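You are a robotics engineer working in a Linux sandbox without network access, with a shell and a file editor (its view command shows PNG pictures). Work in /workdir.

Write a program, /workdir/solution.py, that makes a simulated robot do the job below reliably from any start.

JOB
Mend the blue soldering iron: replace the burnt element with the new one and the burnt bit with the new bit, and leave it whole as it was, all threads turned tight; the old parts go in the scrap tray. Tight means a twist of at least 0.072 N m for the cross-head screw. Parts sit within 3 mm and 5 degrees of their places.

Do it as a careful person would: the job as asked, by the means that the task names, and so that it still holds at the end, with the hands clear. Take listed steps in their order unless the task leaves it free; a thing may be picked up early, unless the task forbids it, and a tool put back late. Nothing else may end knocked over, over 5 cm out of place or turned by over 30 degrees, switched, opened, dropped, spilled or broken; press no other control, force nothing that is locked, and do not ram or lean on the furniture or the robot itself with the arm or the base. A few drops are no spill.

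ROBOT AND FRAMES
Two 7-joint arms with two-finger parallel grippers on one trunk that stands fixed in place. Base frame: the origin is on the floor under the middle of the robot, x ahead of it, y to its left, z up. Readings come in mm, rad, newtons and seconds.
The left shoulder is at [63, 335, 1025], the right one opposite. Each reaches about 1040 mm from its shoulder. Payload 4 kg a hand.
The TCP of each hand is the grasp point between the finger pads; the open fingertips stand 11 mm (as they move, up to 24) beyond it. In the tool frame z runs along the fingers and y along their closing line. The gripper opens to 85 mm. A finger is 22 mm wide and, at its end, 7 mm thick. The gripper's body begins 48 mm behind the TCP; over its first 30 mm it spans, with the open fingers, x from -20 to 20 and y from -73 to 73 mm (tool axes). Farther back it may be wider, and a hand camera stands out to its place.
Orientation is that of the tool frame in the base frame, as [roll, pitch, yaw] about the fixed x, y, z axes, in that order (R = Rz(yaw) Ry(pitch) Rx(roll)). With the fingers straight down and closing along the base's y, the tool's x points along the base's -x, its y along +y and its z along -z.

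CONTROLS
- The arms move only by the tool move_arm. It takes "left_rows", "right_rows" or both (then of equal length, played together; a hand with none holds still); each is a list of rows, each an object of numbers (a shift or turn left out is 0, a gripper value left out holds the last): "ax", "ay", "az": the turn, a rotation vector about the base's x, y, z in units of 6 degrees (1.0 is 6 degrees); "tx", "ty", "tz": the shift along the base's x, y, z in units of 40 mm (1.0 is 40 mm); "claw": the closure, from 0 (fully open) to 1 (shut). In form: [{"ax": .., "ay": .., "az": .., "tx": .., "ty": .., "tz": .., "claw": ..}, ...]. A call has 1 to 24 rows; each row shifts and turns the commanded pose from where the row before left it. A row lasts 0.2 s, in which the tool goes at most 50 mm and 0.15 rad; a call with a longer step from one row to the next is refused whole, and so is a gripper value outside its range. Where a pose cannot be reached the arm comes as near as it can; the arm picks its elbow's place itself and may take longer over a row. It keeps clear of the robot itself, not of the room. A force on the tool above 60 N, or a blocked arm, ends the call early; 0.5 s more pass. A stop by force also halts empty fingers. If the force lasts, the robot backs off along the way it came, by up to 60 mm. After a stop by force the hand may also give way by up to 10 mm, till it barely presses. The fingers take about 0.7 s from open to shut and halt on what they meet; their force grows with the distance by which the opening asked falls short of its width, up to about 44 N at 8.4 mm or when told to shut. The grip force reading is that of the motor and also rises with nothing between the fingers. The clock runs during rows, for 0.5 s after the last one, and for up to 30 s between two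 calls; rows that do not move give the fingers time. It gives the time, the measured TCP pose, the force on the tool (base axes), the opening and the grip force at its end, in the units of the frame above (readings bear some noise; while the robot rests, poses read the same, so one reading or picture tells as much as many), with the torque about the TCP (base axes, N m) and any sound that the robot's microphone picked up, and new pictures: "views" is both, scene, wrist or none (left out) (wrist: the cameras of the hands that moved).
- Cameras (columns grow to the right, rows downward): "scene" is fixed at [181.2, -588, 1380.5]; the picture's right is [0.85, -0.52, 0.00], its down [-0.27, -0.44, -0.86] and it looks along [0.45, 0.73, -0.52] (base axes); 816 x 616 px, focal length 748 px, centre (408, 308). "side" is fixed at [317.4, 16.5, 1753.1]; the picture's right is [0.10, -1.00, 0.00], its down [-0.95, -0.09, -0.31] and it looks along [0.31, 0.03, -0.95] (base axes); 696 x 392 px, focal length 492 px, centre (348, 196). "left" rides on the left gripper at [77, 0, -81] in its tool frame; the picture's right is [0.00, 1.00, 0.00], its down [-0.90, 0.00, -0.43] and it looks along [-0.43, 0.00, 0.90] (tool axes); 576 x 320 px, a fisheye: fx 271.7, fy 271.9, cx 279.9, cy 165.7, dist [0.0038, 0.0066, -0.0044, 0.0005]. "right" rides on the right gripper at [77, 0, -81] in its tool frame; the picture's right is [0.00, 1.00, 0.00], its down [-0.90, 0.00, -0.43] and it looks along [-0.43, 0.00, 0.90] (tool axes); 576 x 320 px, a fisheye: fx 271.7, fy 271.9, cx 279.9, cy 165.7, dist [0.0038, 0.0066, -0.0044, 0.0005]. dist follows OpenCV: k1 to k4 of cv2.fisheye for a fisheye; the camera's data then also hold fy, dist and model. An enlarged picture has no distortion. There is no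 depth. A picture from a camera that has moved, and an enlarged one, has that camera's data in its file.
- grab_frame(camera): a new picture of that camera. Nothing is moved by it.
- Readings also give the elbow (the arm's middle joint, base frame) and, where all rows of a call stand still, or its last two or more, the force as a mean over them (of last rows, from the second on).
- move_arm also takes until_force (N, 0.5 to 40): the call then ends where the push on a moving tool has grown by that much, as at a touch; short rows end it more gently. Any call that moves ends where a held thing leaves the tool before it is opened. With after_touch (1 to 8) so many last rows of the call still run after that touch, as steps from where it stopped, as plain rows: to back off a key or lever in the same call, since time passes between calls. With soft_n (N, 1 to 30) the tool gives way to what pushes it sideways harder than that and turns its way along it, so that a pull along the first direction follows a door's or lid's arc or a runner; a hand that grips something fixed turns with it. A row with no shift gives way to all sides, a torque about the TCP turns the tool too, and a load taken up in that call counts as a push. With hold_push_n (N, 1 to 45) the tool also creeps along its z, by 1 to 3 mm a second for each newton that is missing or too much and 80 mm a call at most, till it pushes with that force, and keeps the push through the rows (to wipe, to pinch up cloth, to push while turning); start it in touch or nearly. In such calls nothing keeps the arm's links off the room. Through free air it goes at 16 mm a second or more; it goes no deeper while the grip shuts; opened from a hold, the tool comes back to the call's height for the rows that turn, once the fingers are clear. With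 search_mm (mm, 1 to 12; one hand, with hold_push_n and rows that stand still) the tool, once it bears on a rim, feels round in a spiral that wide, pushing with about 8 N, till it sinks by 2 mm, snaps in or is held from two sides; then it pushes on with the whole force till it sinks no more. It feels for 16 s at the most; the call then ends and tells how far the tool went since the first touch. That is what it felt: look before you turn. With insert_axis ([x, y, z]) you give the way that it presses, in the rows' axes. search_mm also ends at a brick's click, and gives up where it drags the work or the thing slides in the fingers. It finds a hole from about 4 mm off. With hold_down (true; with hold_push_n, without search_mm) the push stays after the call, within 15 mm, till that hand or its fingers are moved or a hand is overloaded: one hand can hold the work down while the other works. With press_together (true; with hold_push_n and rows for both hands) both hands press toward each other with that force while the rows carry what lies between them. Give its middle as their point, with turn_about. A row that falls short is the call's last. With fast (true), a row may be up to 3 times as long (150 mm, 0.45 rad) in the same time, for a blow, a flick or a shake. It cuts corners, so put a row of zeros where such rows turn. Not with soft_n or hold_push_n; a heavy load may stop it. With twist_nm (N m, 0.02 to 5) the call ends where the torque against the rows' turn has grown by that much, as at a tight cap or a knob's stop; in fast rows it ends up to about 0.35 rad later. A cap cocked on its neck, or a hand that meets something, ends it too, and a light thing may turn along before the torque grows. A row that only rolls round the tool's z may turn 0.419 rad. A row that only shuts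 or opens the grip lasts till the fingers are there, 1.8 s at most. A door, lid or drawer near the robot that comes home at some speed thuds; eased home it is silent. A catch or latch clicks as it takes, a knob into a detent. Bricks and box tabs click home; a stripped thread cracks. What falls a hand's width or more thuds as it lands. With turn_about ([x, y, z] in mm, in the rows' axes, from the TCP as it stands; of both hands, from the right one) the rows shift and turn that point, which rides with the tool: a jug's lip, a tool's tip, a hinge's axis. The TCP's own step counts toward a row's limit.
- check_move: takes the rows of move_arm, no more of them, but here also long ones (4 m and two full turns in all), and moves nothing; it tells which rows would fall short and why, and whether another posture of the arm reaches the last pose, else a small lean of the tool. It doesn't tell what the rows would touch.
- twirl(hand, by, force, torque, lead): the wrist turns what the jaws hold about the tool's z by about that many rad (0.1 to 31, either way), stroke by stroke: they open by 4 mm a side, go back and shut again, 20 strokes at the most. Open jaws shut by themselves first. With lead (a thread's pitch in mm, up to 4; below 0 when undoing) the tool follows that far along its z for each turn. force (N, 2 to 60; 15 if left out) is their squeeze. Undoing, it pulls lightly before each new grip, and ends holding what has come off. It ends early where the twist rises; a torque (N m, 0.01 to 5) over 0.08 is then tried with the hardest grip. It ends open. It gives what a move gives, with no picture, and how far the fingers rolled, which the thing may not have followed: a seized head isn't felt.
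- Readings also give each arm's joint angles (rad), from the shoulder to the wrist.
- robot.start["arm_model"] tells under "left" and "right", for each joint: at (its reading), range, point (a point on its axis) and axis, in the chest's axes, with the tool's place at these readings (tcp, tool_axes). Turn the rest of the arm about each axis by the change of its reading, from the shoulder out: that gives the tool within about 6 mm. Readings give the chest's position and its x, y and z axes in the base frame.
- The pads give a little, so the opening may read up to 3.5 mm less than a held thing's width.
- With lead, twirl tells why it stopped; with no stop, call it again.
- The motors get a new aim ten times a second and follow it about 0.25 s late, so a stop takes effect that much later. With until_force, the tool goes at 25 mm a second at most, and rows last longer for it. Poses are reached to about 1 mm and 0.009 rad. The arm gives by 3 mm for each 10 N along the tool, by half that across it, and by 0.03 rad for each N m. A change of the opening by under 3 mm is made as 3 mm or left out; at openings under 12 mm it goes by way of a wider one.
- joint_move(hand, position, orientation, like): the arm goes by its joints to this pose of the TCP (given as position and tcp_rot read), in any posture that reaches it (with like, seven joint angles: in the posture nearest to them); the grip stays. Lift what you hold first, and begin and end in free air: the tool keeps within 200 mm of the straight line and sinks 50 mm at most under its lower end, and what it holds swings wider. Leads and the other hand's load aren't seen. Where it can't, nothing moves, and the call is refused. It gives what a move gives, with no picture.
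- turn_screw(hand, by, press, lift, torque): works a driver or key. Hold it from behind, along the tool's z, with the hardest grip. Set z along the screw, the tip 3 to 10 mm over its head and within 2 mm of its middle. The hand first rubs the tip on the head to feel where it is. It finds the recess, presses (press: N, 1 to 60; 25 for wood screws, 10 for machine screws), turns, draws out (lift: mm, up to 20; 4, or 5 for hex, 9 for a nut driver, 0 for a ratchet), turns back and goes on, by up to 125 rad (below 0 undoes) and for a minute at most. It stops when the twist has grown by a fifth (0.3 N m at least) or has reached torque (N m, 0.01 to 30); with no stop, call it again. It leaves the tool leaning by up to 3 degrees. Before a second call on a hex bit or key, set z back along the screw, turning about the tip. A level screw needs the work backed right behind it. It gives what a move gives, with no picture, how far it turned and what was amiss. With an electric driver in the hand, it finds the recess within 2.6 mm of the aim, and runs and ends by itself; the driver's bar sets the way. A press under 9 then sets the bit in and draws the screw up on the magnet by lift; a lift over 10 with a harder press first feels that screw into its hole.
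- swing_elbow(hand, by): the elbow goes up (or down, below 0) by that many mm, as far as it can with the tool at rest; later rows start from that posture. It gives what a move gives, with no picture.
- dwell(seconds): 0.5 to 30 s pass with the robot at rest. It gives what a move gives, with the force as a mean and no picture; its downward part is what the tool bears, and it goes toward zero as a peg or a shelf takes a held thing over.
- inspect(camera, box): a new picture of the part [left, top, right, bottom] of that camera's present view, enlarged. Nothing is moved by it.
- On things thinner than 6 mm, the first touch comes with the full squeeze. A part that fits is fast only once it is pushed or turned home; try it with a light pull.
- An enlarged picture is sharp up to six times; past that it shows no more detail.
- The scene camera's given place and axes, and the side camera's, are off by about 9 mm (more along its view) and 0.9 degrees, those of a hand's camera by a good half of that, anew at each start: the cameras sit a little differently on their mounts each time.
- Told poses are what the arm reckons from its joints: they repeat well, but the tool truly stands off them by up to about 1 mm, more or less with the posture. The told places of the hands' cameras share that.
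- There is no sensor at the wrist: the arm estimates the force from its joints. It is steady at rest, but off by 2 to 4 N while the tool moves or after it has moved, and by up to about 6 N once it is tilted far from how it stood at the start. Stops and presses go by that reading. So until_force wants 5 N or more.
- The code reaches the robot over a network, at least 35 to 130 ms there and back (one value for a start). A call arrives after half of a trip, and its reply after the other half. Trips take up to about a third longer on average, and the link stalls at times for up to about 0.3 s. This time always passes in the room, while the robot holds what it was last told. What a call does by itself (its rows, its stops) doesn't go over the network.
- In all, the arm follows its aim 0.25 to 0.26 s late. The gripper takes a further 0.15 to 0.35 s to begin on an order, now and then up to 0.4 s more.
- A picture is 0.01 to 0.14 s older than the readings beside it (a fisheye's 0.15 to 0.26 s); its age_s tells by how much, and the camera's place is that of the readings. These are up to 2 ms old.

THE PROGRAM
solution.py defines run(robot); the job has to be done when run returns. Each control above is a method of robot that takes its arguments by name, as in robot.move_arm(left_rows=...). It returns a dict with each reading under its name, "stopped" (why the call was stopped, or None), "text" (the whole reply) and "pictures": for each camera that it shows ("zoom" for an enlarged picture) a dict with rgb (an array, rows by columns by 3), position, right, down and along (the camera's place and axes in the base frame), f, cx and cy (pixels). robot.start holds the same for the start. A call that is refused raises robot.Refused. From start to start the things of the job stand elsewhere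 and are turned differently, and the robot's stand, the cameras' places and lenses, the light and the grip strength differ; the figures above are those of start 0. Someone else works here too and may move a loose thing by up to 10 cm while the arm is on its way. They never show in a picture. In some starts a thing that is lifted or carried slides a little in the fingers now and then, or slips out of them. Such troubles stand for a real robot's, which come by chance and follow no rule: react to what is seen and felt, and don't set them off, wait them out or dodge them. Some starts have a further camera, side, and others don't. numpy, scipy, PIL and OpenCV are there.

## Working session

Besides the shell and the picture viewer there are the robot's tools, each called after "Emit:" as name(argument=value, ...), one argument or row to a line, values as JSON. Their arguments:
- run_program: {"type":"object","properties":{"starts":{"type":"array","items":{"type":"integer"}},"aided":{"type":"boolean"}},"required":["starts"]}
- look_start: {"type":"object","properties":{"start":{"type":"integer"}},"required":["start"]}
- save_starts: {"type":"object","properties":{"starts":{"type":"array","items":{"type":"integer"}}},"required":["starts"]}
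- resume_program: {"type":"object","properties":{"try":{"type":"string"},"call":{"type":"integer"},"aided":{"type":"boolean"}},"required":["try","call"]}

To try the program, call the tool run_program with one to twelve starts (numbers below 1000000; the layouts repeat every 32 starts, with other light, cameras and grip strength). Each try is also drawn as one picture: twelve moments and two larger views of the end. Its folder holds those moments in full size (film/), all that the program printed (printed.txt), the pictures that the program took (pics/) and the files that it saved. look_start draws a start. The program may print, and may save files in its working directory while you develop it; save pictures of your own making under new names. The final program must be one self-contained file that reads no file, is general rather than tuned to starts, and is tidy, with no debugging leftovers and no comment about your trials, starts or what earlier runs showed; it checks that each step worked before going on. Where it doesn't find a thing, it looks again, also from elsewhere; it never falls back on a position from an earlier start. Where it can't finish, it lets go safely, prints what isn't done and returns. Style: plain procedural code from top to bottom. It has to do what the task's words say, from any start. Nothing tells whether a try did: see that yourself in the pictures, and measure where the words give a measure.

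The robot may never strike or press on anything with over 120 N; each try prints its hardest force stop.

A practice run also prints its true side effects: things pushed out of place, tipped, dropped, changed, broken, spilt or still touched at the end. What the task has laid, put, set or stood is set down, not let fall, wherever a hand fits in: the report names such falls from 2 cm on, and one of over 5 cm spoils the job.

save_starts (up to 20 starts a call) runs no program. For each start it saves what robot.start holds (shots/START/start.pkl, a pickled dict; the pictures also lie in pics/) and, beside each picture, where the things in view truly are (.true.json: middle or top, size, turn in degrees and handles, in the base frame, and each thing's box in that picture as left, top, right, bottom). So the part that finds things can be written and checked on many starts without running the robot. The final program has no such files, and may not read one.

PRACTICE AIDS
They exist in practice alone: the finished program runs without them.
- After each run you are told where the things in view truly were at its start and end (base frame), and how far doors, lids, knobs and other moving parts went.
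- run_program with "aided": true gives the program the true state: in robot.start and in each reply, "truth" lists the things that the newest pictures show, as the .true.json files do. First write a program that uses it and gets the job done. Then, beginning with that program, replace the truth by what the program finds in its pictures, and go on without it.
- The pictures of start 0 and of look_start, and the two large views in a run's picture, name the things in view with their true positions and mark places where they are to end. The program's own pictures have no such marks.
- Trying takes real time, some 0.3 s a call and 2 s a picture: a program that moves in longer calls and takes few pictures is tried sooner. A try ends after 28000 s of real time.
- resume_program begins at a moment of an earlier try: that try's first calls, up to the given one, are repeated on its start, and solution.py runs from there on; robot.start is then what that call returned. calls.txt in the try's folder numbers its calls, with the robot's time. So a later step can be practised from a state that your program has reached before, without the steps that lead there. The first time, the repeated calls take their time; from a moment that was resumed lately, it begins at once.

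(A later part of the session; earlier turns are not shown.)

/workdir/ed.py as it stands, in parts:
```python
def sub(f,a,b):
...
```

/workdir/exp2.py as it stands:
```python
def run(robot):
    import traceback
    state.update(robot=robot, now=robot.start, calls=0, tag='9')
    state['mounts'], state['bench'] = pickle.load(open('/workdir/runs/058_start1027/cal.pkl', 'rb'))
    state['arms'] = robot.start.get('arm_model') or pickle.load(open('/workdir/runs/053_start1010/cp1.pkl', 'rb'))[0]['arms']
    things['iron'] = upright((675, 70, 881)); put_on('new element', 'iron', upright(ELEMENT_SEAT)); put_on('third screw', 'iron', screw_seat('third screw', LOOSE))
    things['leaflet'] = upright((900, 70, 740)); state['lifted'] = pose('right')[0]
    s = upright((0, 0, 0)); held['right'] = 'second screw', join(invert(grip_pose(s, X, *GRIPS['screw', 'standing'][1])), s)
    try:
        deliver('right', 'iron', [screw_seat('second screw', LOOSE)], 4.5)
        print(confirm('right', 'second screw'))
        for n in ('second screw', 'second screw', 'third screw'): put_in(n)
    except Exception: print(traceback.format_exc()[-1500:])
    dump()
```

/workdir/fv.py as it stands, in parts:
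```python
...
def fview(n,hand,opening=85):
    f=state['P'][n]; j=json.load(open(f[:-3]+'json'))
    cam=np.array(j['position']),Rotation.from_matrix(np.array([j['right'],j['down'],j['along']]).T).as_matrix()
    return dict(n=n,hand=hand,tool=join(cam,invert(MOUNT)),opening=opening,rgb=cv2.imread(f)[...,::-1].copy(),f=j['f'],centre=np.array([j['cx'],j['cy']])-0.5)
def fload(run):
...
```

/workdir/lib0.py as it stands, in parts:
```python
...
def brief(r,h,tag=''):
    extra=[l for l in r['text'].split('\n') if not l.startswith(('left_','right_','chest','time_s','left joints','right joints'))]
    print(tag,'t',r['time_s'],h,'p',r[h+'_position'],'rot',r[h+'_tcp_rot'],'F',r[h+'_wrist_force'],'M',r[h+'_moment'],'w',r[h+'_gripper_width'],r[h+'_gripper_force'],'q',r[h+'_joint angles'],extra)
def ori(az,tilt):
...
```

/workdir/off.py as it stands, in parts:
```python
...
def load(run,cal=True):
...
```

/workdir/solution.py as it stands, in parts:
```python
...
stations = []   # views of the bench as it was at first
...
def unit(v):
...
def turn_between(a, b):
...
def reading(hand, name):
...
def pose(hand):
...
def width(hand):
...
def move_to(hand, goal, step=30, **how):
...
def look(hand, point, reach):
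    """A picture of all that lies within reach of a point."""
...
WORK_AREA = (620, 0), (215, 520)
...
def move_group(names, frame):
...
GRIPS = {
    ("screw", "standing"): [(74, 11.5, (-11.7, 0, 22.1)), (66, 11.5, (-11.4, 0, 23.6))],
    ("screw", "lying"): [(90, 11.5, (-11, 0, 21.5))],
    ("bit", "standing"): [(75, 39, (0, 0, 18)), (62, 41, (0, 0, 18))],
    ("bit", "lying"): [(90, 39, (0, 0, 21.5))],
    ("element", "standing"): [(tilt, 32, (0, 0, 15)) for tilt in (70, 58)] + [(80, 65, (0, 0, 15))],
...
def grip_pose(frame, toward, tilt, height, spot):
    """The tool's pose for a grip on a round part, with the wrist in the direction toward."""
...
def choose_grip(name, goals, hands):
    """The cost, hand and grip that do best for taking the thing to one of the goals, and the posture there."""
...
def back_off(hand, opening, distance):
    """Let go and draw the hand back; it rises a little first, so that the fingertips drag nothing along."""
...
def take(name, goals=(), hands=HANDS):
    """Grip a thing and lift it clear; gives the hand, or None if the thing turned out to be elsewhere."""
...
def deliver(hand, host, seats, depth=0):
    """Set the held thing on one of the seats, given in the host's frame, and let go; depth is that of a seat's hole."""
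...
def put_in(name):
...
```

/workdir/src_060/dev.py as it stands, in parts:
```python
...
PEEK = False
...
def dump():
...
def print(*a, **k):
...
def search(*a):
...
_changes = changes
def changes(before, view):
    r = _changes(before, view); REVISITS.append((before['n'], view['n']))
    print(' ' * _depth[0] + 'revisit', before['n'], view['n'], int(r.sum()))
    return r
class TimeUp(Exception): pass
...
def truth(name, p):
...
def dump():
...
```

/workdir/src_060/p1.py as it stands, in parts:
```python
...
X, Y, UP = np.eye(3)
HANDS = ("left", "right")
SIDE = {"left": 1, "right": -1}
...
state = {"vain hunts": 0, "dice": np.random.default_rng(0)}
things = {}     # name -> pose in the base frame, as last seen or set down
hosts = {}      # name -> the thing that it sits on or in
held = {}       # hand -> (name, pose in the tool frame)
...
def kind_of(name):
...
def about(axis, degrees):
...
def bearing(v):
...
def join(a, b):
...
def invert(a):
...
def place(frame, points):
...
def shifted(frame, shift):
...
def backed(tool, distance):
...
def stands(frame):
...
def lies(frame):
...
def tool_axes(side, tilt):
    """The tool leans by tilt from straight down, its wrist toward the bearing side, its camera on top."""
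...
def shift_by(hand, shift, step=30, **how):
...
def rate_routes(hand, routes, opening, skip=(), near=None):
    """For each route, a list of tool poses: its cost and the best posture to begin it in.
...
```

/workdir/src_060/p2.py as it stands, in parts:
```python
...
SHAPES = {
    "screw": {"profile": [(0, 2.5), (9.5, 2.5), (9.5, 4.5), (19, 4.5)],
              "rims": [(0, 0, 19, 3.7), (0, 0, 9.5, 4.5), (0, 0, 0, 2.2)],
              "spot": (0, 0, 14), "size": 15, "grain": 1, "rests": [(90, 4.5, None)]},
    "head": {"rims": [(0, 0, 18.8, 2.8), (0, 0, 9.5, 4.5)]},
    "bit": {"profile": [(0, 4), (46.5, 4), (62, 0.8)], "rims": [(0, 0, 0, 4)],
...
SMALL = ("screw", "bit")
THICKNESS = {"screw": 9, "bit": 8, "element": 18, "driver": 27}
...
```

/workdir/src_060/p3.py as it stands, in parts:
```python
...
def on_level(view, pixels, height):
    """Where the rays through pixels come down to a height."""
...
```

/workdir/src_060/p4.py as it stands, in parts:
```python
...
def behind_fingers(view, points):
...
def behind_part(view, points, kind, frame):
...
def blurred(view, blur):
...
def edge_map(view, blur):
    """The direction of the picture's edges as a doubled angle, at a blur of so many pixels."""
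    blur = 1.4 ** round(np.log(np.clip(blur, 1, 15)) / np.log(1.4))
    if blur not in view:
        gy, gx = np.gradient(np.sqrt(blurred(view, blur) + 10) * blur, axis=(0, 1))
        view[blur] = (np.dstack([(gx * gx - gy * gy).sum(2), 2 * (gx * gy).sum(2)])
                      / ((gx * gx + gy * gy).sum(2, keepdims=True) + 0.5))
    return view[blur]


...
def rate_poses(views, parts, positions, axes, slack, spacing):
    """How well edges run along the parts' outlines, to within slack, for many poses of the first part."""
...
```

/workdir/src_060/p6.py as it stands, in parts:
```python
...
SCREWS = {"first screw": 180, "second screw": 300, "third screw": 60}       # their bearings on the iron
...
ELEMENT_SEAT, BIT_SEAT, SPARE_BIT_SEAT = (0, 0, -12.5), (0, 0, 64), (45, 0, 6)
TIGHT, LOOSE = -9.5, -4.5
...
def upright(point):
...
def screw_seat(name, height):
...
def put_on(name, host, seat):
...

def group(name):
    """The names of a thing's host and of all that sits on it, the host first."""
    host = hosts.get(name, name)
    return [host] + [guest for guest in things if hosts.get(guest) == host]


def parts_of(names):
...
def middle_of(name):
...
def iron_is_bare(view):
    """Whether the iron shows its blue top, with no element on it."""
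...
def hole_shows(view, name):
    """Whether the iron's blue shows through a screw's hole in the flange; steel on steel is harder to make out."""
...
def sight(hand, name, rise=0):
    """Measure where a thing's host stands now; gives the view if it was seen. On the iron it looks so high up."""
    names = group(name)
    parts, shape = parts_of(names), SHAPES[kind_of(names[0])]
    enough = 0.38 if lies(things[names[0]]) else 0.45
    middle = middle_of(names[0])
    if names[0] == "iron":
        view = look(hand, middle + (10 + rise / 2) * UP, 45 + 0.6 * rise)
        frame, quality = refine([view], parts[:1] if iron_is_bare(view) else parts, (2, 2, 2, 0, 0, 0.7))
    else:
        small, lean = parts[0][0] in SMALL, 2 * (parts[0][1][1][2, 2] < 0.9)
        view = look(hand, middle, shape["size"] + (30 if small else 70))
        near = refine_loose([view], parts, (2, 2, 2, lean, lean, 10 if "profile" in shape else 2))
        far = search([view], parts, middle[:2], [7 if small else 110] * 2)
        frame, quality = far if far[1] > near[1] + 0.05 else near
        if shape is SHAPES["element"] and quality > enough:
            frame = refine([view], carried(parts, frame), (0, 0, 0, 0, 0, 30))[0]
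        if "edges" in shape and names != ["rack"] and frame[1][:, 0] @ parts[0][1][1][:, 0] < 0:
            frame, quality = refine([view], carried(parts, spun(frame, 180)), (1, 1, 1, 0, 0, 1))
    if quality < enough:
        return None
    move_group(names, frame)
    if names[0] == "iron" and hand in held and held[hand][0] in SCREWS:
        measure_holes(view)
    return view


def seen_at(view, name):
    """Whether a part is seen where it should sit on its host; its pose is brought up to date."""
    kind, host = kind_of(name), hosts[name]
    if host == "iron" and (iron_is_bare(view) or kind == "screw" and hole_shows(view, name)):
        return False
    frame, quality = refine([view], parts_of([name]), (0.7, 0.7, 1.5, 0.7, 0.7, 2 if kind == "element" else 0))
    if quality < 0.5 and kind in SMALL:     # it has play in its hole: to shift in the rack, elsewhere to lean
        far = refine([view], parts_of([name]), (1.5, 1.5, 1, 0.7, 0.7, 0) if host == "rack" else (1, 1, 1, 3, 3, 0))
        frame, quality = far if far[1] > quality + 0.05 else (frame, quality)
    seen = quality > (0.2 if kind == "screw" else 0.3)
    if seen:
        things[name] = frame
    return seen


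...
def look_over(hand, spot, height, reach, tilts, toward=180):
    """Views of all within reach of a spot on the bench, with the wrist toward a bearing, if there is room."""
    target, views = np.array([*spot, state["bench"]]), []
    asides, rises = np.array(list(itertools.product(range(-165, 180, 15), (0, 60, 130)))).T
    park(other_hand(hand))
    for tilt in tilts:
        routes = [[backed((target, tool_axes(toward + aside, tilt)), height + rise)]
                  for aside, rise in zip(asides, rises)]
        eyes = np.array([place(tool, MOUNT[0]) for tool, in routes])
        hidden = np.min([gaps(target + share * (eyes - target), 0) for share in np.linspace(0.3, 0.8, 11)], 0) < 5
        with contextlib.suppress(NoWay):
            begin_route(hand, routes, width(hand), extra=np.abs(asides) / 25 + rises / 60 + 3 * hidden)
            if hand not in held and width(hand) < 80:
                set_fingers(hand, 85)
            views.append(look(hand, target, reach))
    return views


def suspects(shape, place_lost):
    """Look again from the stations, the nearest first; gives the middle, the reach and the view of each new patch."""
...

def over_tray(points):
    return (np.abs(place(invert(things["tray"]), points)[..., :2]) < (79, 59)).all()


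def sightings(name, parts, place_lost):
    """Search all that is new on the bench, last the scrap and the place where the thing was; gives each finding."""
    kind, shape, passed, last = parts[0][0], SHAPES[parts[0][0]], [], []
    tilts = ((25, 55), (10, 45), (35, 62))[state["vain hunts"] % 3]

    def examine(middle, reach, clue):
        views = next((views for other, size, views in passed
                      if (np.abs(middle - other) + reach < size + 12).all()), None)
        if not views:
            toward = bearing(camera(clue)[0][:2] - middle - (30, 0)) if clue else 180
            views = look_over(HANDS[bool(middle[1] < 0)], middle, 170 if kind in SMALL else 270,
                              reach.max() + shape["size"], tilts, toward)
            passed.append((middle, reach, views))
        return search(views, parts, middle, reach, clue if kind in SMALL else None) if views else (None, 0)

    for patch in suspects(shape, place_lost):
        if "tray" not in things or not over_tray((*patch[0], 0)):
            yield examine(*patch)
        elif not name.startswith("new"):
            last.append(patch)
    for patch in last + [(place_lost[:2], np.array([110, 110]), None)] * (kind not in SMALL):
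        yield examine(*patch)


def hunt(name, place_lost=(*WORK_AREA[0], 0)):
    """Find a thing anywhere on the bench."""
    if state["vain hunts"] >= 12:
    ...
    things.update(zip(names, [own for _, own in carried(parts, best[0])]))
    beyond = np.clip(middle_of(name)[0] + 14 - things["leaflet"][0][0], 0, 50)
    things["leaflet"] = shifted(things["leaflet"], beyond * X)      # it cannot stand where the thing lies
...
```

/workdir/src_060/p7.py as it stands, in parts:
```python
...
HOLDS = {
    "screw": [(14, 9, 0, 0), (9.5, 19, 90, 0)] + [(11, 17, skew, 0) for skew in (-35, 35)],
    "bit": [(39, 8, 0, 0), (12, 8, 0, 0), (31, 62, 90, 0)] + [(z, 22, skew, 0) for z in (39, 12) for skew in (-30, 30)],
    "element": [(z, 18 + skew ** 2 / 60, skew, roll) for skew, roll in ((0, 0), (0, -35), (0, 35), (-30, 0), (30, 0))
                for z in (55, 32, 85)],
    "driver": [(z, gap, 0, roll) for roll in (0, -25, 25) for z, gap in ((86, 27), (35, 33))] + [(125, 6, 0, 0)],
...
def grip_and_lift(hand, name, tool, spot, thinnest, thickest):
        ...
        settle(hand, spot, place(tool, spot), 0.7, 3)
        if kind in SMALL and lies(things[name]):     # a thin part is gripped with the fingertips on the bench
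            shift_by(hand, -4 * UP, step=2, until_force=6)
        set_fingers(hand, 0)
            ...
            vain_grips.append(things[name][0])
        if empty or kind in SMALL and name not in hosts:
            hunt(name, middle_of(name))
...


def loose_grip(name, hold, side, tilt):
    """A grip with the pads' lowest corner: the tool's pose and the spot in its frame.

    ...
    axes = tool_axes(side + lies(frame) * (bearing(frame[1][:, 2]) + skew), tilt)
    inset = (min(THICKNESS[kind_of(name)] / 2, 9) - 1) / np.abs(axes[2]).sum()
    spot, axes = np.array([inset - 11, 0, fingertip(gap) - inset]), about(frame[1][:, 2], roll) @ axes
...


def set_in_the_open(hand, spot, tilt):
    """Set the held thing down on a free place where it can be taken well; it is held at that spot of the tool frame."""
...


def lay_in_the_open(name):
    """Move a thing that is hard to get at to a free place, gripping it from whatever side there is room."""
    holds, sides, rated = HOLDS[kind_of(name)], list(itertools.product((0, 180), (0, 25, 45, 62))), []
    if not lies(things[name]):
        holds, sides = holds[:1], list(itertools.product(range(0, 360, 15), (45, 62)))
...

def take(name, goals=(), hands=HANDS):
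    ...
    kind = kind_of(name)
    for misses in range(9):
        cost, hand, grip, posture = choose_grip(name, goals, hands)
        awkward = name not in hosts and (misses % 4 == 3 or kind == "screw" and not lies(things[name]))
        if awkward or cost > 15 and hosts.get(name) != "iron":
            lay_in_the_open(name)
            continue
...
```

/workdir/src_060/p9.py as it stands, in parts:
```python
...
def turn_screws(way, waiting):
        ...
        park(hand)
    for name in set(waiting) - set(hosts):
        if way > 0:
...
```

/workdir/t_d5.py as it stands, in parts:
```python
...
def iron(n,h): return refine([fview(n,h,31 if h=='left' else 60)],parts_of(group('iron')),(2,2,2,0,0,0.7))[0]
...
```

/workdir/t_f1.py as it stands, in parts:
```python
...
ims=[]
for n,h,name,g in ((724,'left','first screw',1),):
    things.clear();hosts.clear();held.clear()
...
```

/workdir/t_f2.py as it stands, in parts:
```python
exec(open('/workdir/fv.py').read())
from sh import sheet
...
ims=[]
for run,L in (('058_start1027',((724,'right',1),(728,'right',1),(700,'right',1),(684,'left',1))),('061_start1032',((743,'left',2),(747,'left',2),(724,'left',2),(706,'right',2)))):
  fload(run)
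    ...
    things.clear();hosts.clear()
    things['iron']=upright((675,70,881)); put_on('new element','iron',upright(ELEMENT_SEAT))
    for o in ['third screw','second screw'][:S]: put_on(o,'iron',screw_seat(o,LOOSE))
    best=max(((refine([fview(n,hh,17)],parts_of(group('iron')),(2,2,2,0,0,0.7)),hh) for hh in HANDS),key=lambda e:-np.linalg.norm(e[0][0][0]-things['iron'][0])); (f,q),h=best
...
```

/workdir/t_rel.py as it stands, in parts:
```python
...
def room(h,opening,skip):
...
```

View /workdir/tmp/a.png

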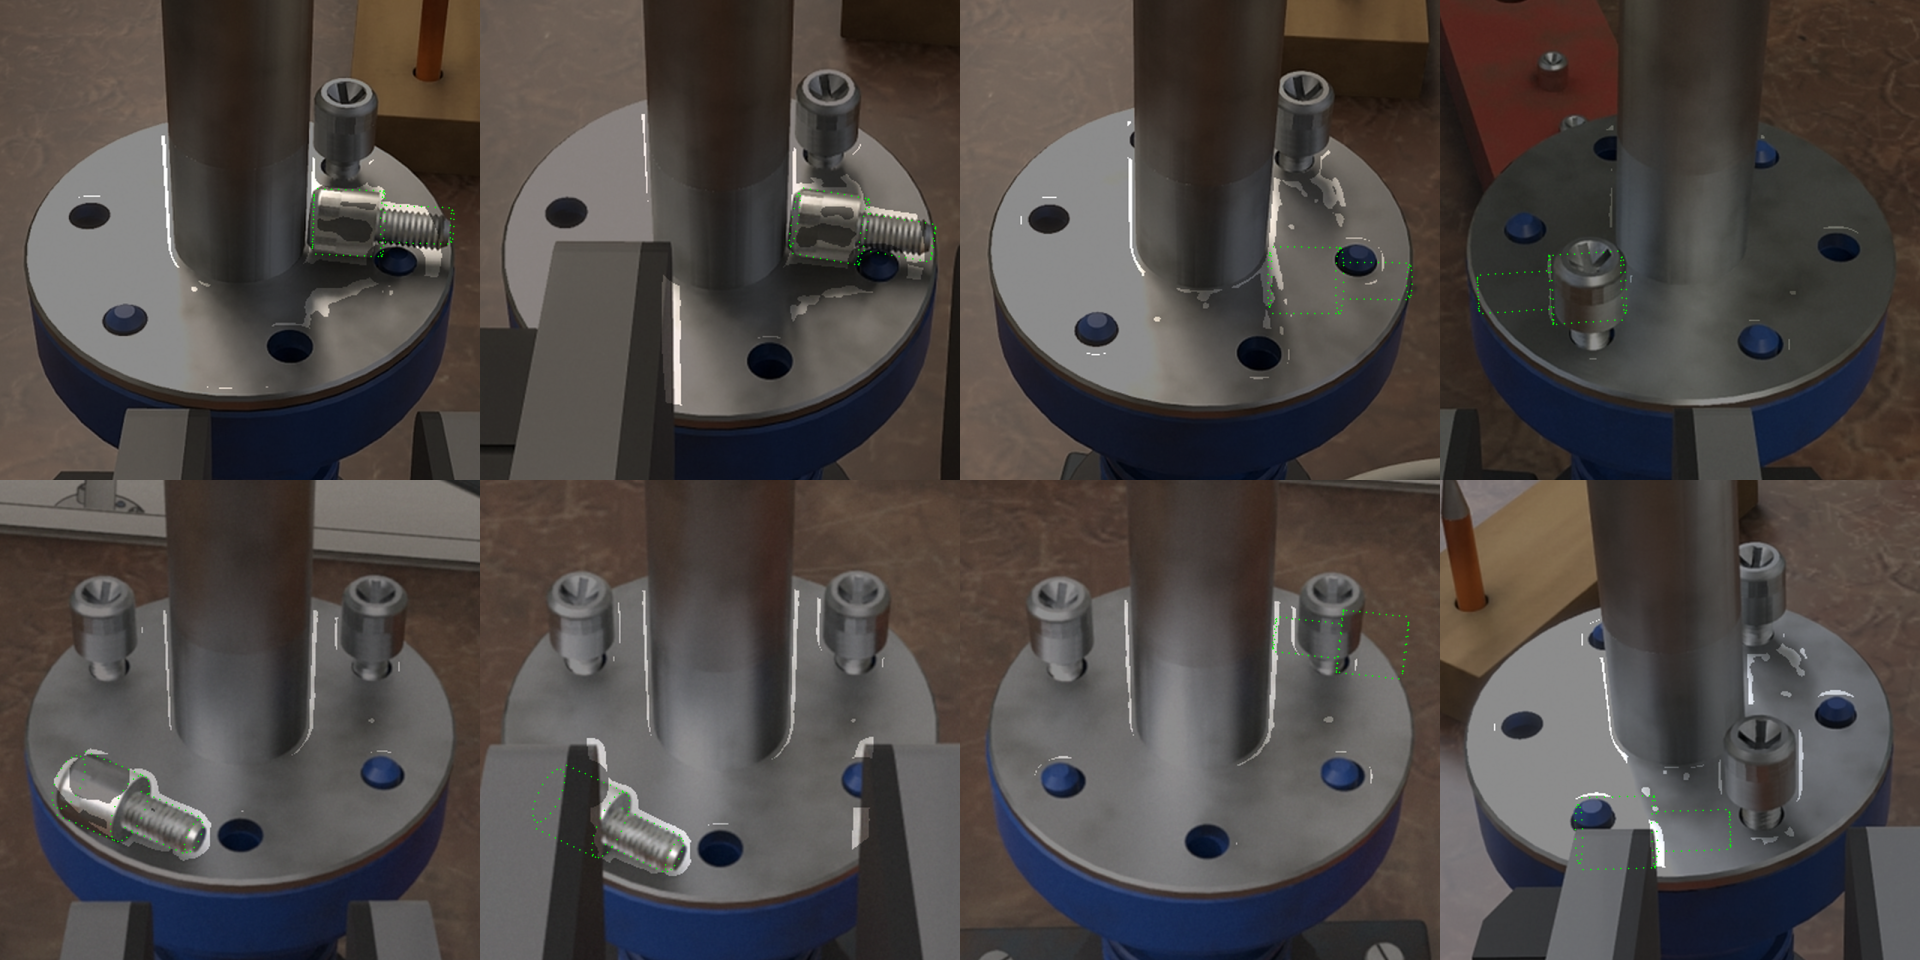

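```bash
cd /workdir && cat ed.py && python - <<'EOF'
from ed import sub
sub('p4','''                      / ((gx * gx + gy * gy).sum(2, keepdims=True) + 0.5))''','''                      / ((gx * gx + gy * gy).sum(2, keepdims=True) + 0.5) * view.get("mask", 1))''')
sub('p4','''def changes(before, view):
    """Where a view shows something that an earlier one from the same pose did not, the known things aside."""
    pixels = np.dstack(np.meshgrid(*map(np.arange, view["rgb"].shape[1::-1])))
''','''def all_pixels(view):
    return np.dstack(np.meshgrid(*map(np.arange, view["rgb"].shape[1::-1])))


def changes(before, view):
    """Where a view shows something that an earlier one from the same pose did not, the known things aside."""
    pixels = all_pixels(view)
''')
sub('p6','''def group(name):''','''def lies_on_flange(name):
    return hosts.get(name) == "iron" and lies(things[name])


def group(name):''')
sub('p6','''    if names[0] == "iron" and hand in held and held[hand][0] in SCREWS:''','''    if names[0] == "iron" and hand in held and held[hand][0] in SCREWS or lies_on_flange(name):''')
sub('p6','''    if host == "iron" and (iron_is_bare(view) or kind == "screw" and hole_shows(view, name)):''','''    if host == "iron" and (iron_is_bare(view) or kind == "screw" and stands(things[name]) and hole_shows(view, name)):''')
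sub('p6','''    """Views of all within reach of a spot on the bench, with the wrist toward a bearing, if there is room."""
    target, views = np.array([*spot, state["bench"]]), []''','''    """Views of all within reach of a spot, on the bench unless it has a height, with the wrist toward a bearing."""
    target, views = np.array([*spot, state["bench"]])[:3], []''')
sub('p6','''def over_tray(points):''','''def marks_on_flange(view):
    """A mask of the sharp marks that a view shows on the flange's plain top."""
    points = on_level(view, all_pixels(view), things["iron"][0][2])
    spots = place(invert(things["iron"]), points)[..., :2]
    plain = np.linalg.norm(spots, axis=2) < 29.3
    for x, y, _, radius in SHAPES["holes"]["rims"]:
        plain &= np.linalg.norm(spots - (x, y), axis=2) > radius + 0.3
    for kind, frame in parts_of(group("iron")):
        plain[plain] = ~behind_part(view, points[plain] + 1.5 * (kind == "element") * UP, kind, frame)
    plain[plain] = ~behind_fingers(view, points[plain])
    detail = cv2.GaussianBlur(np.abs(np.log((blurred(view, 1) + 20) / (blurred(view, 2.5) + 20)).mean(2)), (0, 0), 2)
    sharp = detail > 0.006 + 2 * np.median(detail[plain])
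    return (cv2.erode(plain.astype(np.float32), np.ones((15, 15))) * sharp)[..., None]


def search_flange():
    """The likeliest pose of a screw that lies on the flange, and its quality."""
    heads = [(x, y, 4.5) for x in range(-29, 30) for y in range(-29, 30) if 13 < np.hypot(x, y) < 30]
    axes = np.tile([about(UP, yaw) @ about(Y, 90) for yaw in range(0, 360, 10)], (len(heads), 1, 1))
    feet, scores = np.repeat(heads, 36, 0) - 14 * axes[:, :, 2], [np.zeros(len(axes))]
    for hand, toward in (("left", 95), ("left", 170), ("right", 265)):
        view = look_over(hand, things["iron"][0], 110, 45, [55], toward) and sight(hand, "iron")
        if view:
            view["mask"], iron = marks_on_flange(view), things["iron"]
            scores.append(rate_poses([view], [("screw", iron)], place(iron, feet), iron[1] @ axes, 0.6, 1.5))
    best = np.sum(scores, 0).argmax()
    return join(things["iron"], (feet[best], axes[best])), np.max(scores, 0)[best] / 15 - 0.35


def over_tray(points):''')
sub('p6','''    """Search all that is new on the bench, last the scrap and the place where the thing was; gives each finding."""''','''    """Search the flange, all that is new on the bench, the scrap and where the thing was; gives each finding."""''')
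sub('p6','''    for patch in suspects(shape, place_lost):''','''    if kind == "screw" and (state["vain hunts"] or np.linalg.norm(place_lost - things["iron"][0]) < 120):
        yield search_flange()
    for patch in suspects(shape, place_lost):''')
sub('p6','''    """Find a thing anywhere on the bench."""''','''    """Find a thing that is not where it was."""''')
sub('p6','''    beyond = np.clip(middle_of(name)[0]''','''    if things[name][0][2] > things["iron"][0][2]:
        hosts[name] = "iron"
    beyond = np.clip(middle_of(name)[0]''')
sub('p7','''        if kind in SMALL and lies(things[name]):     # a thin part is gripped with the fingertips on the bench
            shift_by(hand, -4 * UP, step=2, until_force=6)''','''        if kind in SMALL and lies(things[name]) and name not in hosts:
            shift_by(hand, -4 * UP, step=2, until_force=6)      # a thin part needs the fingertips on the bench''')
sub('p7','''        if empty or kind in SMALL and name not in hosts:''','''        if empty or kind in SMALL and name not in hosts or lies_on_flange(name):''')
sub('p7','''    inset = (min(THICKNESS[kind_of(name)] / 2, 9) - 1) / np.abs(axes[2]).sum()''','''    inset = (min(THICKNESS[kind_of(name)] / 2, 9) - 1 - 0.7 * lies_on_flange(name)) / np.abs(axes[2]).sum()''')
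sub('p7','''    holds, sides, rated = HOLDS[kind_of(name)], list(itertools.product((0, 180), (0, 25, 45, 62))), []
''','''    tilts = (45, 62, 76) if lies_on_flange(name) else (0, 25, 45, 62)
    holds, sides, rated = HOLDS[kind_of(name)], list(itertools.product((0, 180), tilts)), []
''')
sub('p7','''            set_in_the_open(hand, spot, tilt)''','''            set_in_the_open(hand, spot, min(tilt, 62))''')
sub('p7','''    for misses in range(9):
''','''    for misses in range(9):
        if lies_on_flange(name):
            lay_in_the_open(name)
            return None
''')
sub('p9','''    for name in set(waiting) - set(hosts):''','''    for name in [name for name in waiting if name not in hosts or lies_on_flange(name)]:''')
EOF
cat > t_f3.py <<'EOF'
exec(open('/workdir/fv.py').read())
fload('061_start1032')
s=pickle.load(open('/workdir/runs/053_start1010/cp1.pkl','rb'))[0]; D=pickle.load(open('runs/060_start1027/D.pkl','rb'))
state['arms']=s['arms']; state['now']=D['now']; print(state['bench'], D['state']['arms']==s['arms'])
print([ (n,json.load(open(state['P'][n][:-3]+'json'))['position']) for n in sorted(state['P'])[:28]])
things['iron']=upright((675,70,881.7)); put_on('new element','iron',upright(ELEMENT_SEAT)); things['leaflet']=upright((900,70,740))
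for o in ['third screw','second screw']: put_on(o,'iron',screw_seat(o,LOOSE))
for h in HANDS:
    q=rate_routes(h,[[(np.array([380,430*SIDE[h],1120.]),tool_axes(180,10))]],17)[1][0]; state['now'][h+'_joint angles']=list(q)
for mid,yaw in (((-21.3,14,4.5),60),((19.5,2,4.5),180)):
    A=about(UP,yaw)@about(Y,90); name='first screw'; put_on(name,'iron',(mid-9.5*A[:,2],A))
    sides=list(itertools.product((0,180),(45,62,76)))
    for hand,hold in itertools.product(HANDS,HOLDS['screw']+[(11,19,-65,0),(11,19,65,0),(4,12,60,0),(4,12,-60,0)]):
        tools=[loose_grip(name,hold,*side)[0] for side in sides]
        print(hand,hold,rate_routes(hand,[[backed(t,55),t,shifted(t,30*UP)] for t in tools],hold[1]+10,[name])[0].round())
EOF
time python t_f3.py
```

```text
def sub(f,a,b):
    f='/workdir/src/'+f+'.py'; s=open(f).read(); assert s.count(a)==1,(f,a,s.count(a)); open(f,'w').write(s.replace(a,b))
739.1685954715824 False
[(6, [667.7, 236.9, 1187.1]), (8, [524.3, 225.1, 1188.7]), (10, [504.2, 69.0, 1225.4]), (14, [579.4, 294.4, 1185.8]), (16, [486.7, 232.9, 1170.7]), (18, [410.0, 376.1, 1217.8]), (20, [410.1, 376.1, 1217.7]), (24, [668.5, -237.1, 1188.4]), (26, [525.5, -225.4, 1189.6]), (28, [505.1, -70.0, 1226.7]), (32, [580.3, -294.5, 1186.4]), (34, [487.9, -233.7, 1172.3]), (36, [410.3, -376.5, 1219.4]), (38, [410.4, -376.5, 1219.2]), (41, [435.0, 416.0, 1063.2]), (44, [663.6, 399.0, 1063.0]), (46, [662.9, 169.5, 1063.1]), (48, [433.1, 169.1, 1062.9]), (55, [702.9, 288.2, 963.4]), (60, [525.1, 232.8, 963.8]), (64, [436.4, -416.6, 1064.4]), (66, [664.3, -399.7, 1063.7]), (68, [664.2, -169.1, 1064.0]), (70, [433.8, -170.5, 1064.7]), (77, [703.1, -148.7, 965.0]), (80, [567.2, -119.4, 964.9]), (84, [607.5, -4.1, 1129.2]), (96, [578.3, -292.8, 909.7])]
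left (14, 9, 0, 0) [ 687. 1489. 2137.   90.   58.   43.]
left (9.5, 19, 90, 0) [   2.    2.    4. 5237. 6897. 8008.]
left (11, 17, -35, 0) [3432. 4669. 5824.   92.   81.   40.]
left (11, 17, 35, 0) [  83.   36.    2. 2892. 3885. 4789.]
left (11, 19, -65, 0) [4210. 6100. 7437.   37.    2.    2.]
left (11, 19, 65, 0) [  11.    2.    2. 4894. 5986. 6188.]
left (4, 12, 60, 0) [  55.    8.    2. 4647. 5689. 5891.]
left (4, 12, -60, 0) [3940. 5834. 7202.   16.    2.    2.]
right (14, 9, 0, 0) [6302. 7369. 7723.   90.   57.   43.]
right (9.5, 19, 90, 0) [   2.    2.    2. 3902. 4649. 5383.]
right (11, 17, -35, 0) [5541. 7071. 8313.   92.   81.   40.]
right (11, 17, 35, 0) [4286. 5367. 5556.  189.   78.   95.]
right (11, 19, -65, 0) [5237. 5844. 7100.   37.    2.    2.]
right (11, 19, 65, 0) [2650. 2862. 3263. 2563. 3083. 3499.]
right (4, 12, 60, 0) [2752. 3667. 3813. 1672. 2509. 2497.]
right (4, 12, -60, 0) [4378. 6021. 7287.   16.    2.    2.]
left (14, 9, 0, 0) [  92.   22.   16. 4446. 6240. 7534.]
left (9.5, 19, 90, 0) [3673. 4336. 4961.   75.   79.   86.]
left (11, 17, -35, 0) [ 122.   21.    2. 5970. 7443. 8363.]
left (11, 17, 35, 0) [ 117.   26.    2. 3656. 4530. 5281.]
left (11, 19, -65, 0) [  71.   67.   62. 4799. 5963. 6096.]
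left (11, 19, 65, 0) [  99. 1405. 1772. 1090. 2190. 2586.]
left (4, 12, 60, 0) [ 174.  108.  459. 2459. 3065. 3439.]
left (4, 12, -60, 0) [ 140.   71.  102. 5157. 6212. 6488.]
right (14, 9, 0, 0) [  92.   22.   16. 4869. 6378. 7592.]
right (9.5, 19, 90, 0) [  98.   98.   95. 4850. 5864. 6185.]
right (11, 17, -35, 0) [ 122.   21.    2. 4124. 5011. 5627.]
right (11, 17, 35, 0) [ 116.   26.    2. 6349. 7750. 8668.]
right (11, 19, -65, 0) [4176. 4513. 4813. 2300. 3024. 3155.]
right (11, 19, 65, 0) [  98.   37.   31. 6299. 7196. 7576.]
right (4, 12, 60, 0) [ 174.  108.  101. 6574. 7507. 7905.]
right (4, 12, -60, 0) [3999. 4388. 4629. 3465. 3688. 4064.]
real	0m2.326s
user	0m2.059s
sys	0m0.132s
```

```bash
cd /workdir && cat > t_f4.py <<'EOF'
exec(open('/workdir/fv.py').read())
fload('061_start1032')
D=pickle.load(open('runs/060_start1027/D.pkl','rb')); state['arms']=D['state']['arms']; state['now']=D['now']
for h in HANDS:
    q=rate_routes(h,[[(np.array([380,430*SIDE[h],1120.]),tool_axes(180,10))]],17)[1][0]; state['now'][h+'_joint angles']=list(q)
V=[fview(n,h) for h,N in (('left',(6,8,10,14,16)),('right',(24,26,28,32,34))) for n in N]
for name in ('tray','rack','spares','driver'):
    f,q=search([V[k] for k in (0,1,2,5,6,7)],[(name,upright((0,0,0)))],*WORK_AREA); things[name]=f; print(name,f[0],q)
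things['iron']=upright((675,70,881.7)); put_on('new element','iron',upright(ELEMENT_SEAT)); things['leaflet']=upright((900,70,739))
for o in ['third screw','second screw']: put_on(o,'iron',screw_seat(o,LOOSE))
S=[]
snap=lambda h,box:box
for h,N in (('left',(41,44,46,48)),('right',(64,66,68,70))):
    for n,spot in zip(N,((500,400),(730,400),(730,170),(500,170))):
        v=fview(n,h); pose=lambda h:v['tool']; v['box']=look(h,np.array([spot[0],spot[1]*SIDE[h],state['bench']]),250)
        v['posture']=rate_routes(h,[[v['tool']]],85)[1][0]; S.append(v)
pickle.dump((things,hosts,S,state['mounts'],state['bench']),open('tmp/s1032.pkl','wb'))
# which grip is chosen, and at what cost
for hole in (-30,0,-60):
    put_on('first screw','rack',upright((hole,0,12.5)))
    G=GRIPS['screw','standing'][:]
    for g in G:
        GRIPS['screw','standing']=[g]; print(hole,choose_grip('first screw',[join(things['iron'],screw_seat('first screw',LOOSE))],HANDS)[:3])
    GRIPS['screw','standing']=G; break
EOF
time python t_f4.py
cat > exp3.py <<'EOF'

def setup(robot):
    state.update(robot=robot, now=robot.start, calls=0, tag='10', until=time.time() + 270)
    a, b, stations[:], state['mounts'], state['bench'] = pickle.load(open('/workdir/tmp/s1032.pkl', 'rb'))
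    things.update(a); hosts.update(b); state['first places'] = dict(things); state['lifted'] = pose('left')[0]
    state['arms'] = robot.start.get('arm_model') or pickle.load(open('/workdir/runs/053_start1010/cp1.pkl', 'rb'))[0]['arms']
    s = upright((0, 0, 0)); held['left'] = 'first screw', join(invert(grip_pose(s, X, 66, 11.5, (-11.4, 0, 23.6))), s)
    move_group(group('iron'), upright(place(pose('left'), (-10, 0, 125)))); print('prior', things['iron'][0])
    keep = begin_route
    def once(hand, routes, *a, **k):
        globals()['begin_route'] = keep
        return int(np.argmin([np.linalg.norm(turn_between(r[0][1], pose(hand)[1])) for r in routes]))
    globals()['begin_route'] = once
_sb, _li = shift_by, lower_into
def shift_by(hand, shift, step=30, **how):
    g = held.get(hand)
    try: return _sb(hand, shift, step, **how)
    finally:
        if state.get('goal') is not None and g:
            f = join(pose(hand), g[1])
            print('   move', np.array(shift), step, 't', state['now']['time_s'], 'foot-goal', f[0] - state['goal'][0], 'F', reading(hand, 'wrist_force'), 'w', width(hand), reading(hand, 'gripper_force'))
            if step < 5: look(hand, f[0] + 9 * UP, 25); print('      PEEK', f[0], truth('screw', f[0]))
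def lower_into(hand, goal, depth):
    state['goal'] = goal; print('goal', goal[0], 'grasp', held[hand][1][0])
    try: return _li(hand, goal, depth)
    finally: state['goal'] = None
def topple(hand):
    foot = held[hand][1][0]; axes = pose(hand)[1]
    shift_by(hand, -15 * unit(axes[:, 2] * (1, 1, 0)))
    axes = about(unit(axes[:, 2] * (1, 1, 0)), -30) @ axes
    at = place(things['iron'], (-21, 5, 1.5))
    move_to(hand, (at + 12 * UP - axes @ foot, axes), step=5, until_force=8)
    shift_by(hand, -12 * UP, step=2, until_force=6)
    name = held.pop(hand)[0]; back_off(hand, 30, 55); put_on(name, 'iron', screw_seat(name, LOOSE))
def run(robot):
    import traceback
    name, seat = 'first screw', screw_seat('first screw', LOOSE)
    t0 = time.time()
    try:
        setup(robot)
        try:
            deliver('left', 'iron', [seat], 4.5); print('IN', time.time() - t0)
            topple(take(name, [join(things['iron'], seat)], ['left']))
        except Dropped as lost:
            print('DROPPED', lost.args); put_on(name, 'iron', seat)
        put_in(name); print('DONE', truth('screw', things[name][0]))
    except Exception: print(traceback.format_exc()[-1500:])
    print('real', time.time() - t0); dump()
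EOF
cat src/p[1-9].py src/dev.py exp3.py > solution.py && python -c "import solution" && python -m pyflakes solution.py 2>/dev/null | head
```

```text
tray [ 702.45 -323.07  739.92] 0.8975409836065574
rack [679.07 -66.82 742.08] 0.9604872749634966
spares [627.56 296.4  738.62] 0.9455253996040273
driver [ 547.05 -235.51  757.06] 0.7498764124319081
-30 (np.float64(4.1934970444202975), 'left', (74, 11.5, (-11.7, 0, 22.1)))
-30 (np.float64(3.6728099031556005), 'left', (66, 11.5, (-11.4, 0, 23.6)))
real	0m16.013s
user	0m15.154s
sys	0m0.354s
```

Emit:
resume_program(
  try="061_start1032",
  call=723,
  aided=true,
)

```text
start 1032: the program ran to its end; ended at 1723 s after 140 calls; force stops 0; side effects: none; picture: runs/062_start1032/film.png
truly, at the start (base frame, mm): new element middle [556.0, 161.0, 789.0], turned -77.0 degrees; new bit middle [604.0, 260.0, 777.0], turned -124.0 degrees; cross-head screw middle [686.0, 51.0, 882.0], turned -90.0 degrees; cross-head screw middle [653.0, 70.0, 882.0], turned -90.0 degrees; burnt element middle [675.0, 70.0, 918.0], turned -90.0 degrees; burnt bit middle [675.0, 70.0, 977.0], turned -90.0 degrees; iron scrap top [704.0, -324.0, 744.0], turned -117.0 degrees
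truly, at the end (base frame, mm): new element middle [675.0, 70.0, 918.0], turned -90.0 degrees; new bit middle [604.0, 260.0, 777.0], turned -124.0 degrees; cross-head screw middle [686.0, 51.0, 887.0], turned 174.0 degrees; cross-head screw middle [686.0, 89.0, 887.0], turned -13.0 degrees; cross-head screw middle [653.0, 70.0, 887.0], turned 46.0 degrees; burnt element middle [709.0, -313.0, 764.0], turned -157.0 degrees; burnt bit middle [693.0, -349.0, 748.0], turned 62.0 degrees; iron scrap top [706.0, -322.0, 744.0], turned -118.0 degrees
```

```bash
cd /workdir && cp final_060.py solution.py; d=$(ls -d runs/062*); grep -v "fit#" $d/log.txt | cut -c1-230 | head -120
```

```text
prior [674.51  70.11 881.53]
>deliver  c 0 t 1497.3
INSPECT HAS NO READINGS
 confirm (left,iron,0) -> True 
goal [653.09  68.68 878.26] grasp [-21.48  -0.02  28.72]
   move [ -0.65  -0.1  -11.91] 30 t 1503.9 foot-goal [-0.59 -0.55 11.74] F [ 2.2  1.2 -3.4] w 8.8 30.1
   move [ 0.59  0.55 -2.24] 30 t 1504.7 foot-goal [ 0.05  0.5  10.21] F [ 2.1  0.8 -3.3] w 8.8 30.5
   move [-0.04 -0.43 -2.73] 30 t 1505.5 foot-goal [0.05 0.5  6.51] F [ 1.6 -0.3 -3.4] w 8.8 29.9
   move [-0.04 -0.43  0.42] 30 t 1506.4 foot-goal [ 0.51 -1.05  8.14] F [ 1.4  0.6 -3.7] w 8.8 29.8
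   move [-0.44  0.89 -0.97] 30 t 1507.2 foot-goal [0.15 0.3  6.81] F [ 1.2  0.3 -2.6] w 8.8 29.8
   STOP 10 move_arm stopped in row 6 (left hand): TOUCH
   move [ -0.   -0.  -10.5] 2 t 1509.1 foot-goal [-0.29  1.33  1.04] F [ 2.1  1.4 -3. ] w 8.4 29.7
      PEEK [652.8  70.  879.3] TRUE [653.0, 70.0, 887.0] [877.0, 896.0] tilt 0 yaw 93.0
   move [-0.   -0.   -5.04] 2 t 1510.8 foot-goal [-0.33  1.22  0.93] F [-1.1  4.1  5.3] w 8.4 30.2
      PEEK [652.76  69.89 879.19] TRUE [653.0, 70.0, 887.0] [877.0, 896.0] tilt 0 yaw 93.0
 lower_into  -> True foot-goal [-0.33  1.22  0.93] F [-1.1  4.1  5.3] TRUE [653.0, 70.0, 887.0] [877.0, 896.0] tilt 0 yaw 93.0
IN 23.88883900642395
>take (first screw,(<[653.1  68.7 878.3] z[-0. -0.  1.]>),(left)) c 16 t 1515.2
 choose_grip  -> (2.37,left,(74,11.50,(-11.70,0,22.10)),[ 1.35  0.86  0.61  2.27 -0.84 -0.87 -0.23]) 
 confirm (left,first screw,0) -> True 
 grip_and_lift  -> True w 8.8 F [ 2.4  0.8 -4.6]
take  -> left 
>take (first screw,(<[653.4  70.  877.5] z[-0. -0.  1.]>)) c 30 t 1533.8
 choose_grip  -> (2.48,left,(74,11.50,(-11.70,0,22.10)),[ 1.31  0.85  0.56  2.27 -0.85 -0.91 -0.2 ]) 
  >hunt (first screw,[653.1   69.27 877.54]) c 37 t 1544.1
HUNTED first screw <[654.7  76.  886.1] z[-0.  1.  0.]> [([686.0, 51.0, 887.0], 0, 174.0), ([686.0, 89.0, 887.0], 0, -13.0), ([655.0, 84.0, 887.0], 89, -178.0)]
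 confirm (left,first screw,0) -> False 
>take (first screw,(<[652.7  71.  877.1] z[-0. -0.  1.]>)) c 57 t 1589.2
 >lay_in_the_open (first screw) c 57 t 1589.2
  confirm (left,first screw) -> True 
  grip_and_lift  -> True w 8.8 F [ 4.9 -0.7 -5.6]
  >set_in_the_open (left,[-8.69  0.   22.18],62) c 66 t 1605.6
   STOP 72 move_arm stopped in row 7 (left hand): TOUCH
   >hunt (first screw,[520.   100.   751.17]) c 75 t 1623.3
    revisit 48 83 4478
    search#0 screw [85, 88] [517.  98.] [13. 14.] 83 (<[510.4  91.4 743.7] z[0.74 0.67 0.  ]>,0.72)
HUNTED first screw <[510.4  91.4 743.7] z[0.74 0.67 0.  ]> [([686.0, 51.0, 887.0], 0, 174.0), ([517.0, 98.0, 744.0], 89, 129.0)]
>take (first screw,(<[653.1  70.1 878.4] z[-0. -0.  1.]>)) c 91 t 1658.9
 choose_grip  -> (3.84,left,(90,11.50,(-11,0,21.50)),[ 1.41  1.27  0.53  1.49  1.17  1.21 -2.59]) 
  search#1 screw [95] [521. 101.] [7 7] None (<[509.7  91.4 743.7] z[0.74 0.67 0.  ]>,0.46)
 confirm (left,first screw,0) -> True 
   STOP 101 move_arm stopped in row 3 (left hand): TOUCH
 grip_and_lift  -> True w 8.8 F [ 1.6  1.6 -2.6]
take  -> left 
>deliver  c 103 t 1678.0
 confirm (left,iron,0) -> True 
goal [652.77  69.6  878.37] grasp [-22.26  -0.11  20.36]
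   move [ -0.05   1.   -11.56] 30 t 1691.9 foot-goal [ 0.06  0.51 11.86] F [ 1.8  0.2 -2.9] w 8.8 29.5
   move [-0.06 -0.51 -2.36] 30 t 1692.8 foot-goal [0.25 0.3  9.66] F [ 2.2  1.2 -2.3] w 8.8 30.3
   move [-0.21 -0.26 -2.26] 30 t 1693.6 foot-goal [-0.45 -0.58  7.56] F [ 2.3  1.2 -2.4] w 8.8 29.7
   move [ 0.39  0.49 -0.48] 30 t 1694.4 foot-goal [0.14 0.32 6.66] F [ 2.5  1.2 -2.8] w 8.8 29.7
   STOP 116 move_arm stopped in row 6 (left hand): TOUCH
   move [ -0.   -0.  -10.5] 2 t 1696.2 foot-goal [0.94 0.62 2.16] F [ 2.8  1.  -2.8] w 8.8 29.7
      PEEK [653.71  70.22 880.54] TRUE [653.0, 70.0, 889.0] [880.0, 899.0] tilt 0 yaw 45.0
   move [ 0.    0.   12.34] 4 t 1698.0 foot-goal [ 0.34 -0.08 13.56] F [ 2.7  1.9 -3.3] w 8.8 29.6
      PEEK [653.11  69.52 891.94] TRUE [653.0, 69.0, 901.0] [891.0, 910.0] tilt 0 yaw 45.0
   move [-1.47 -0.57 -1.06] 30 t 1699.3 foot-goal [-1.36 -0.18 12.06] F [ 2.6  2.2 -3.4] w 8.8 29.7
   move [ 0.23 -0.46 -2.56] 30 t 1700.1 foot-goal [-0.84 -0.67  9.68] F [ 2.2  1.7 -1.7] w 8.8 30.0
   move [-0.24  0.02 -2.28] 30 t 1701.0 foot-goal [-0.76 -0.98  7.56] F [ 2.7  1.7 -0.7] w 8.8 30.0
   move [-0.31  0.29 -0.47] 30 t 1701.8 foot-goal [-0.75 -0.88  6.46] F [ 2.8  1.5 -1. ] w 8.8 29.6
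   move [-0.32  0.2   0.46] 30 t 1702.6 foot-goal [-1.83 -0.41  7.46] F [ 2.9  0.2 -2.4] w 8.8 29.3
   STOP 125 move_arm stopped in row 5 (left hand): TOUCH
   move [ -0.   -0.  -10.5] 2 t 1704.3 foot-goal [-1.74 -0.41  4.34] F [ 2.9  1.7 -1.5] w 8.8 29.4
      PEEK [651.02  69.19 882.72] TRUE [651.0, 69.0, 892.0] [882.0, 902.0] tilt 0 yaw 45.0
   move [ 0.    0.   10.16] 4 t 1706.0 foot-goal [-1.55 -0.09 14.34] F [ 2.   0.8 -3.5] w 8.8 29.7
      PEEK [651.21  69.51 892.71] TRUE [651.0, 69.0, 902.0] [892.0, 911.0] tilt 0 yaw 45.0
   move [ 2.68  0.74 -1.84] 30 t 1707.2 foot-goal [ 1.16  0.4  12.54] F [ 1.3  0.7 -4.5] w 8.8 29.2
   move [-0.03  0.25 -3.04] 30 t 1708.0 foot-goal [0.88 0.51 9.26] F [ 1.4  0.7 -3.7] w 8.8 30.2
   move [ 0.21  0.12 -1.92] 30 t 1708.9 foot-goal [0.93 0.44 7.54] F [ 2.   0.7 -3.1] w 8.8 29.7
   move [ 0.17  0.17 -0.46] 30 t 1709.7 foot-goal [0.96 0.39 7.34] F [ 2.   0.5 -3.4] w 8.8 29.9
   STOP 133 move_arm stopped in row 6 (left hand): TOUCH
   move [ -0.   -0.  -10.5] 2 t 1712.0 foot-goal [ 0.78  0.76 -1.01] F [ 2.8  1.  -1.7] w 8.8 29.5
      PEEK [653.55  70.36 877.36] TRUE [653.0, 70.0, 887.0] [877.0, 896.0] tilt 0 yaw 45.0
 lower_into  -> True foot-goal [ 0.78  0.76 -1.01] F [ 2.8  1.  -1.7] TRUE [653.0, 70.0, 887.0] [877.0, 896.0] tilt 0 yaw 45.0
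confirm (left,first screw,0) -> True 
DONE TRUE [653.0, 70.0, 887.0] [877.0, 896.0] tilt 0 yaw 46.0
real 202.01268434524536
```

```bash
cd /workdir && python - <<'EOF'
from ed import sub
sub('p6','state["vain hunts"] >= 12','state["vain hunts"] >= 6')
sub('p7','cost + 0.4 * rank,','cost + (1 if kind == "screw" else 0.4) * rank,')
EOF
cat src/p[1-9].py > solution.py && cp solution.py final_063.py && cp -r src src_063 && python -c "import solution" && awk 'length>120' solution.py; grep -c "pickle\|open(" solution.py; df -h /workdir | tail -1
```

```text
7
/dev/vda        252G  5.9G   76G   8% /
```

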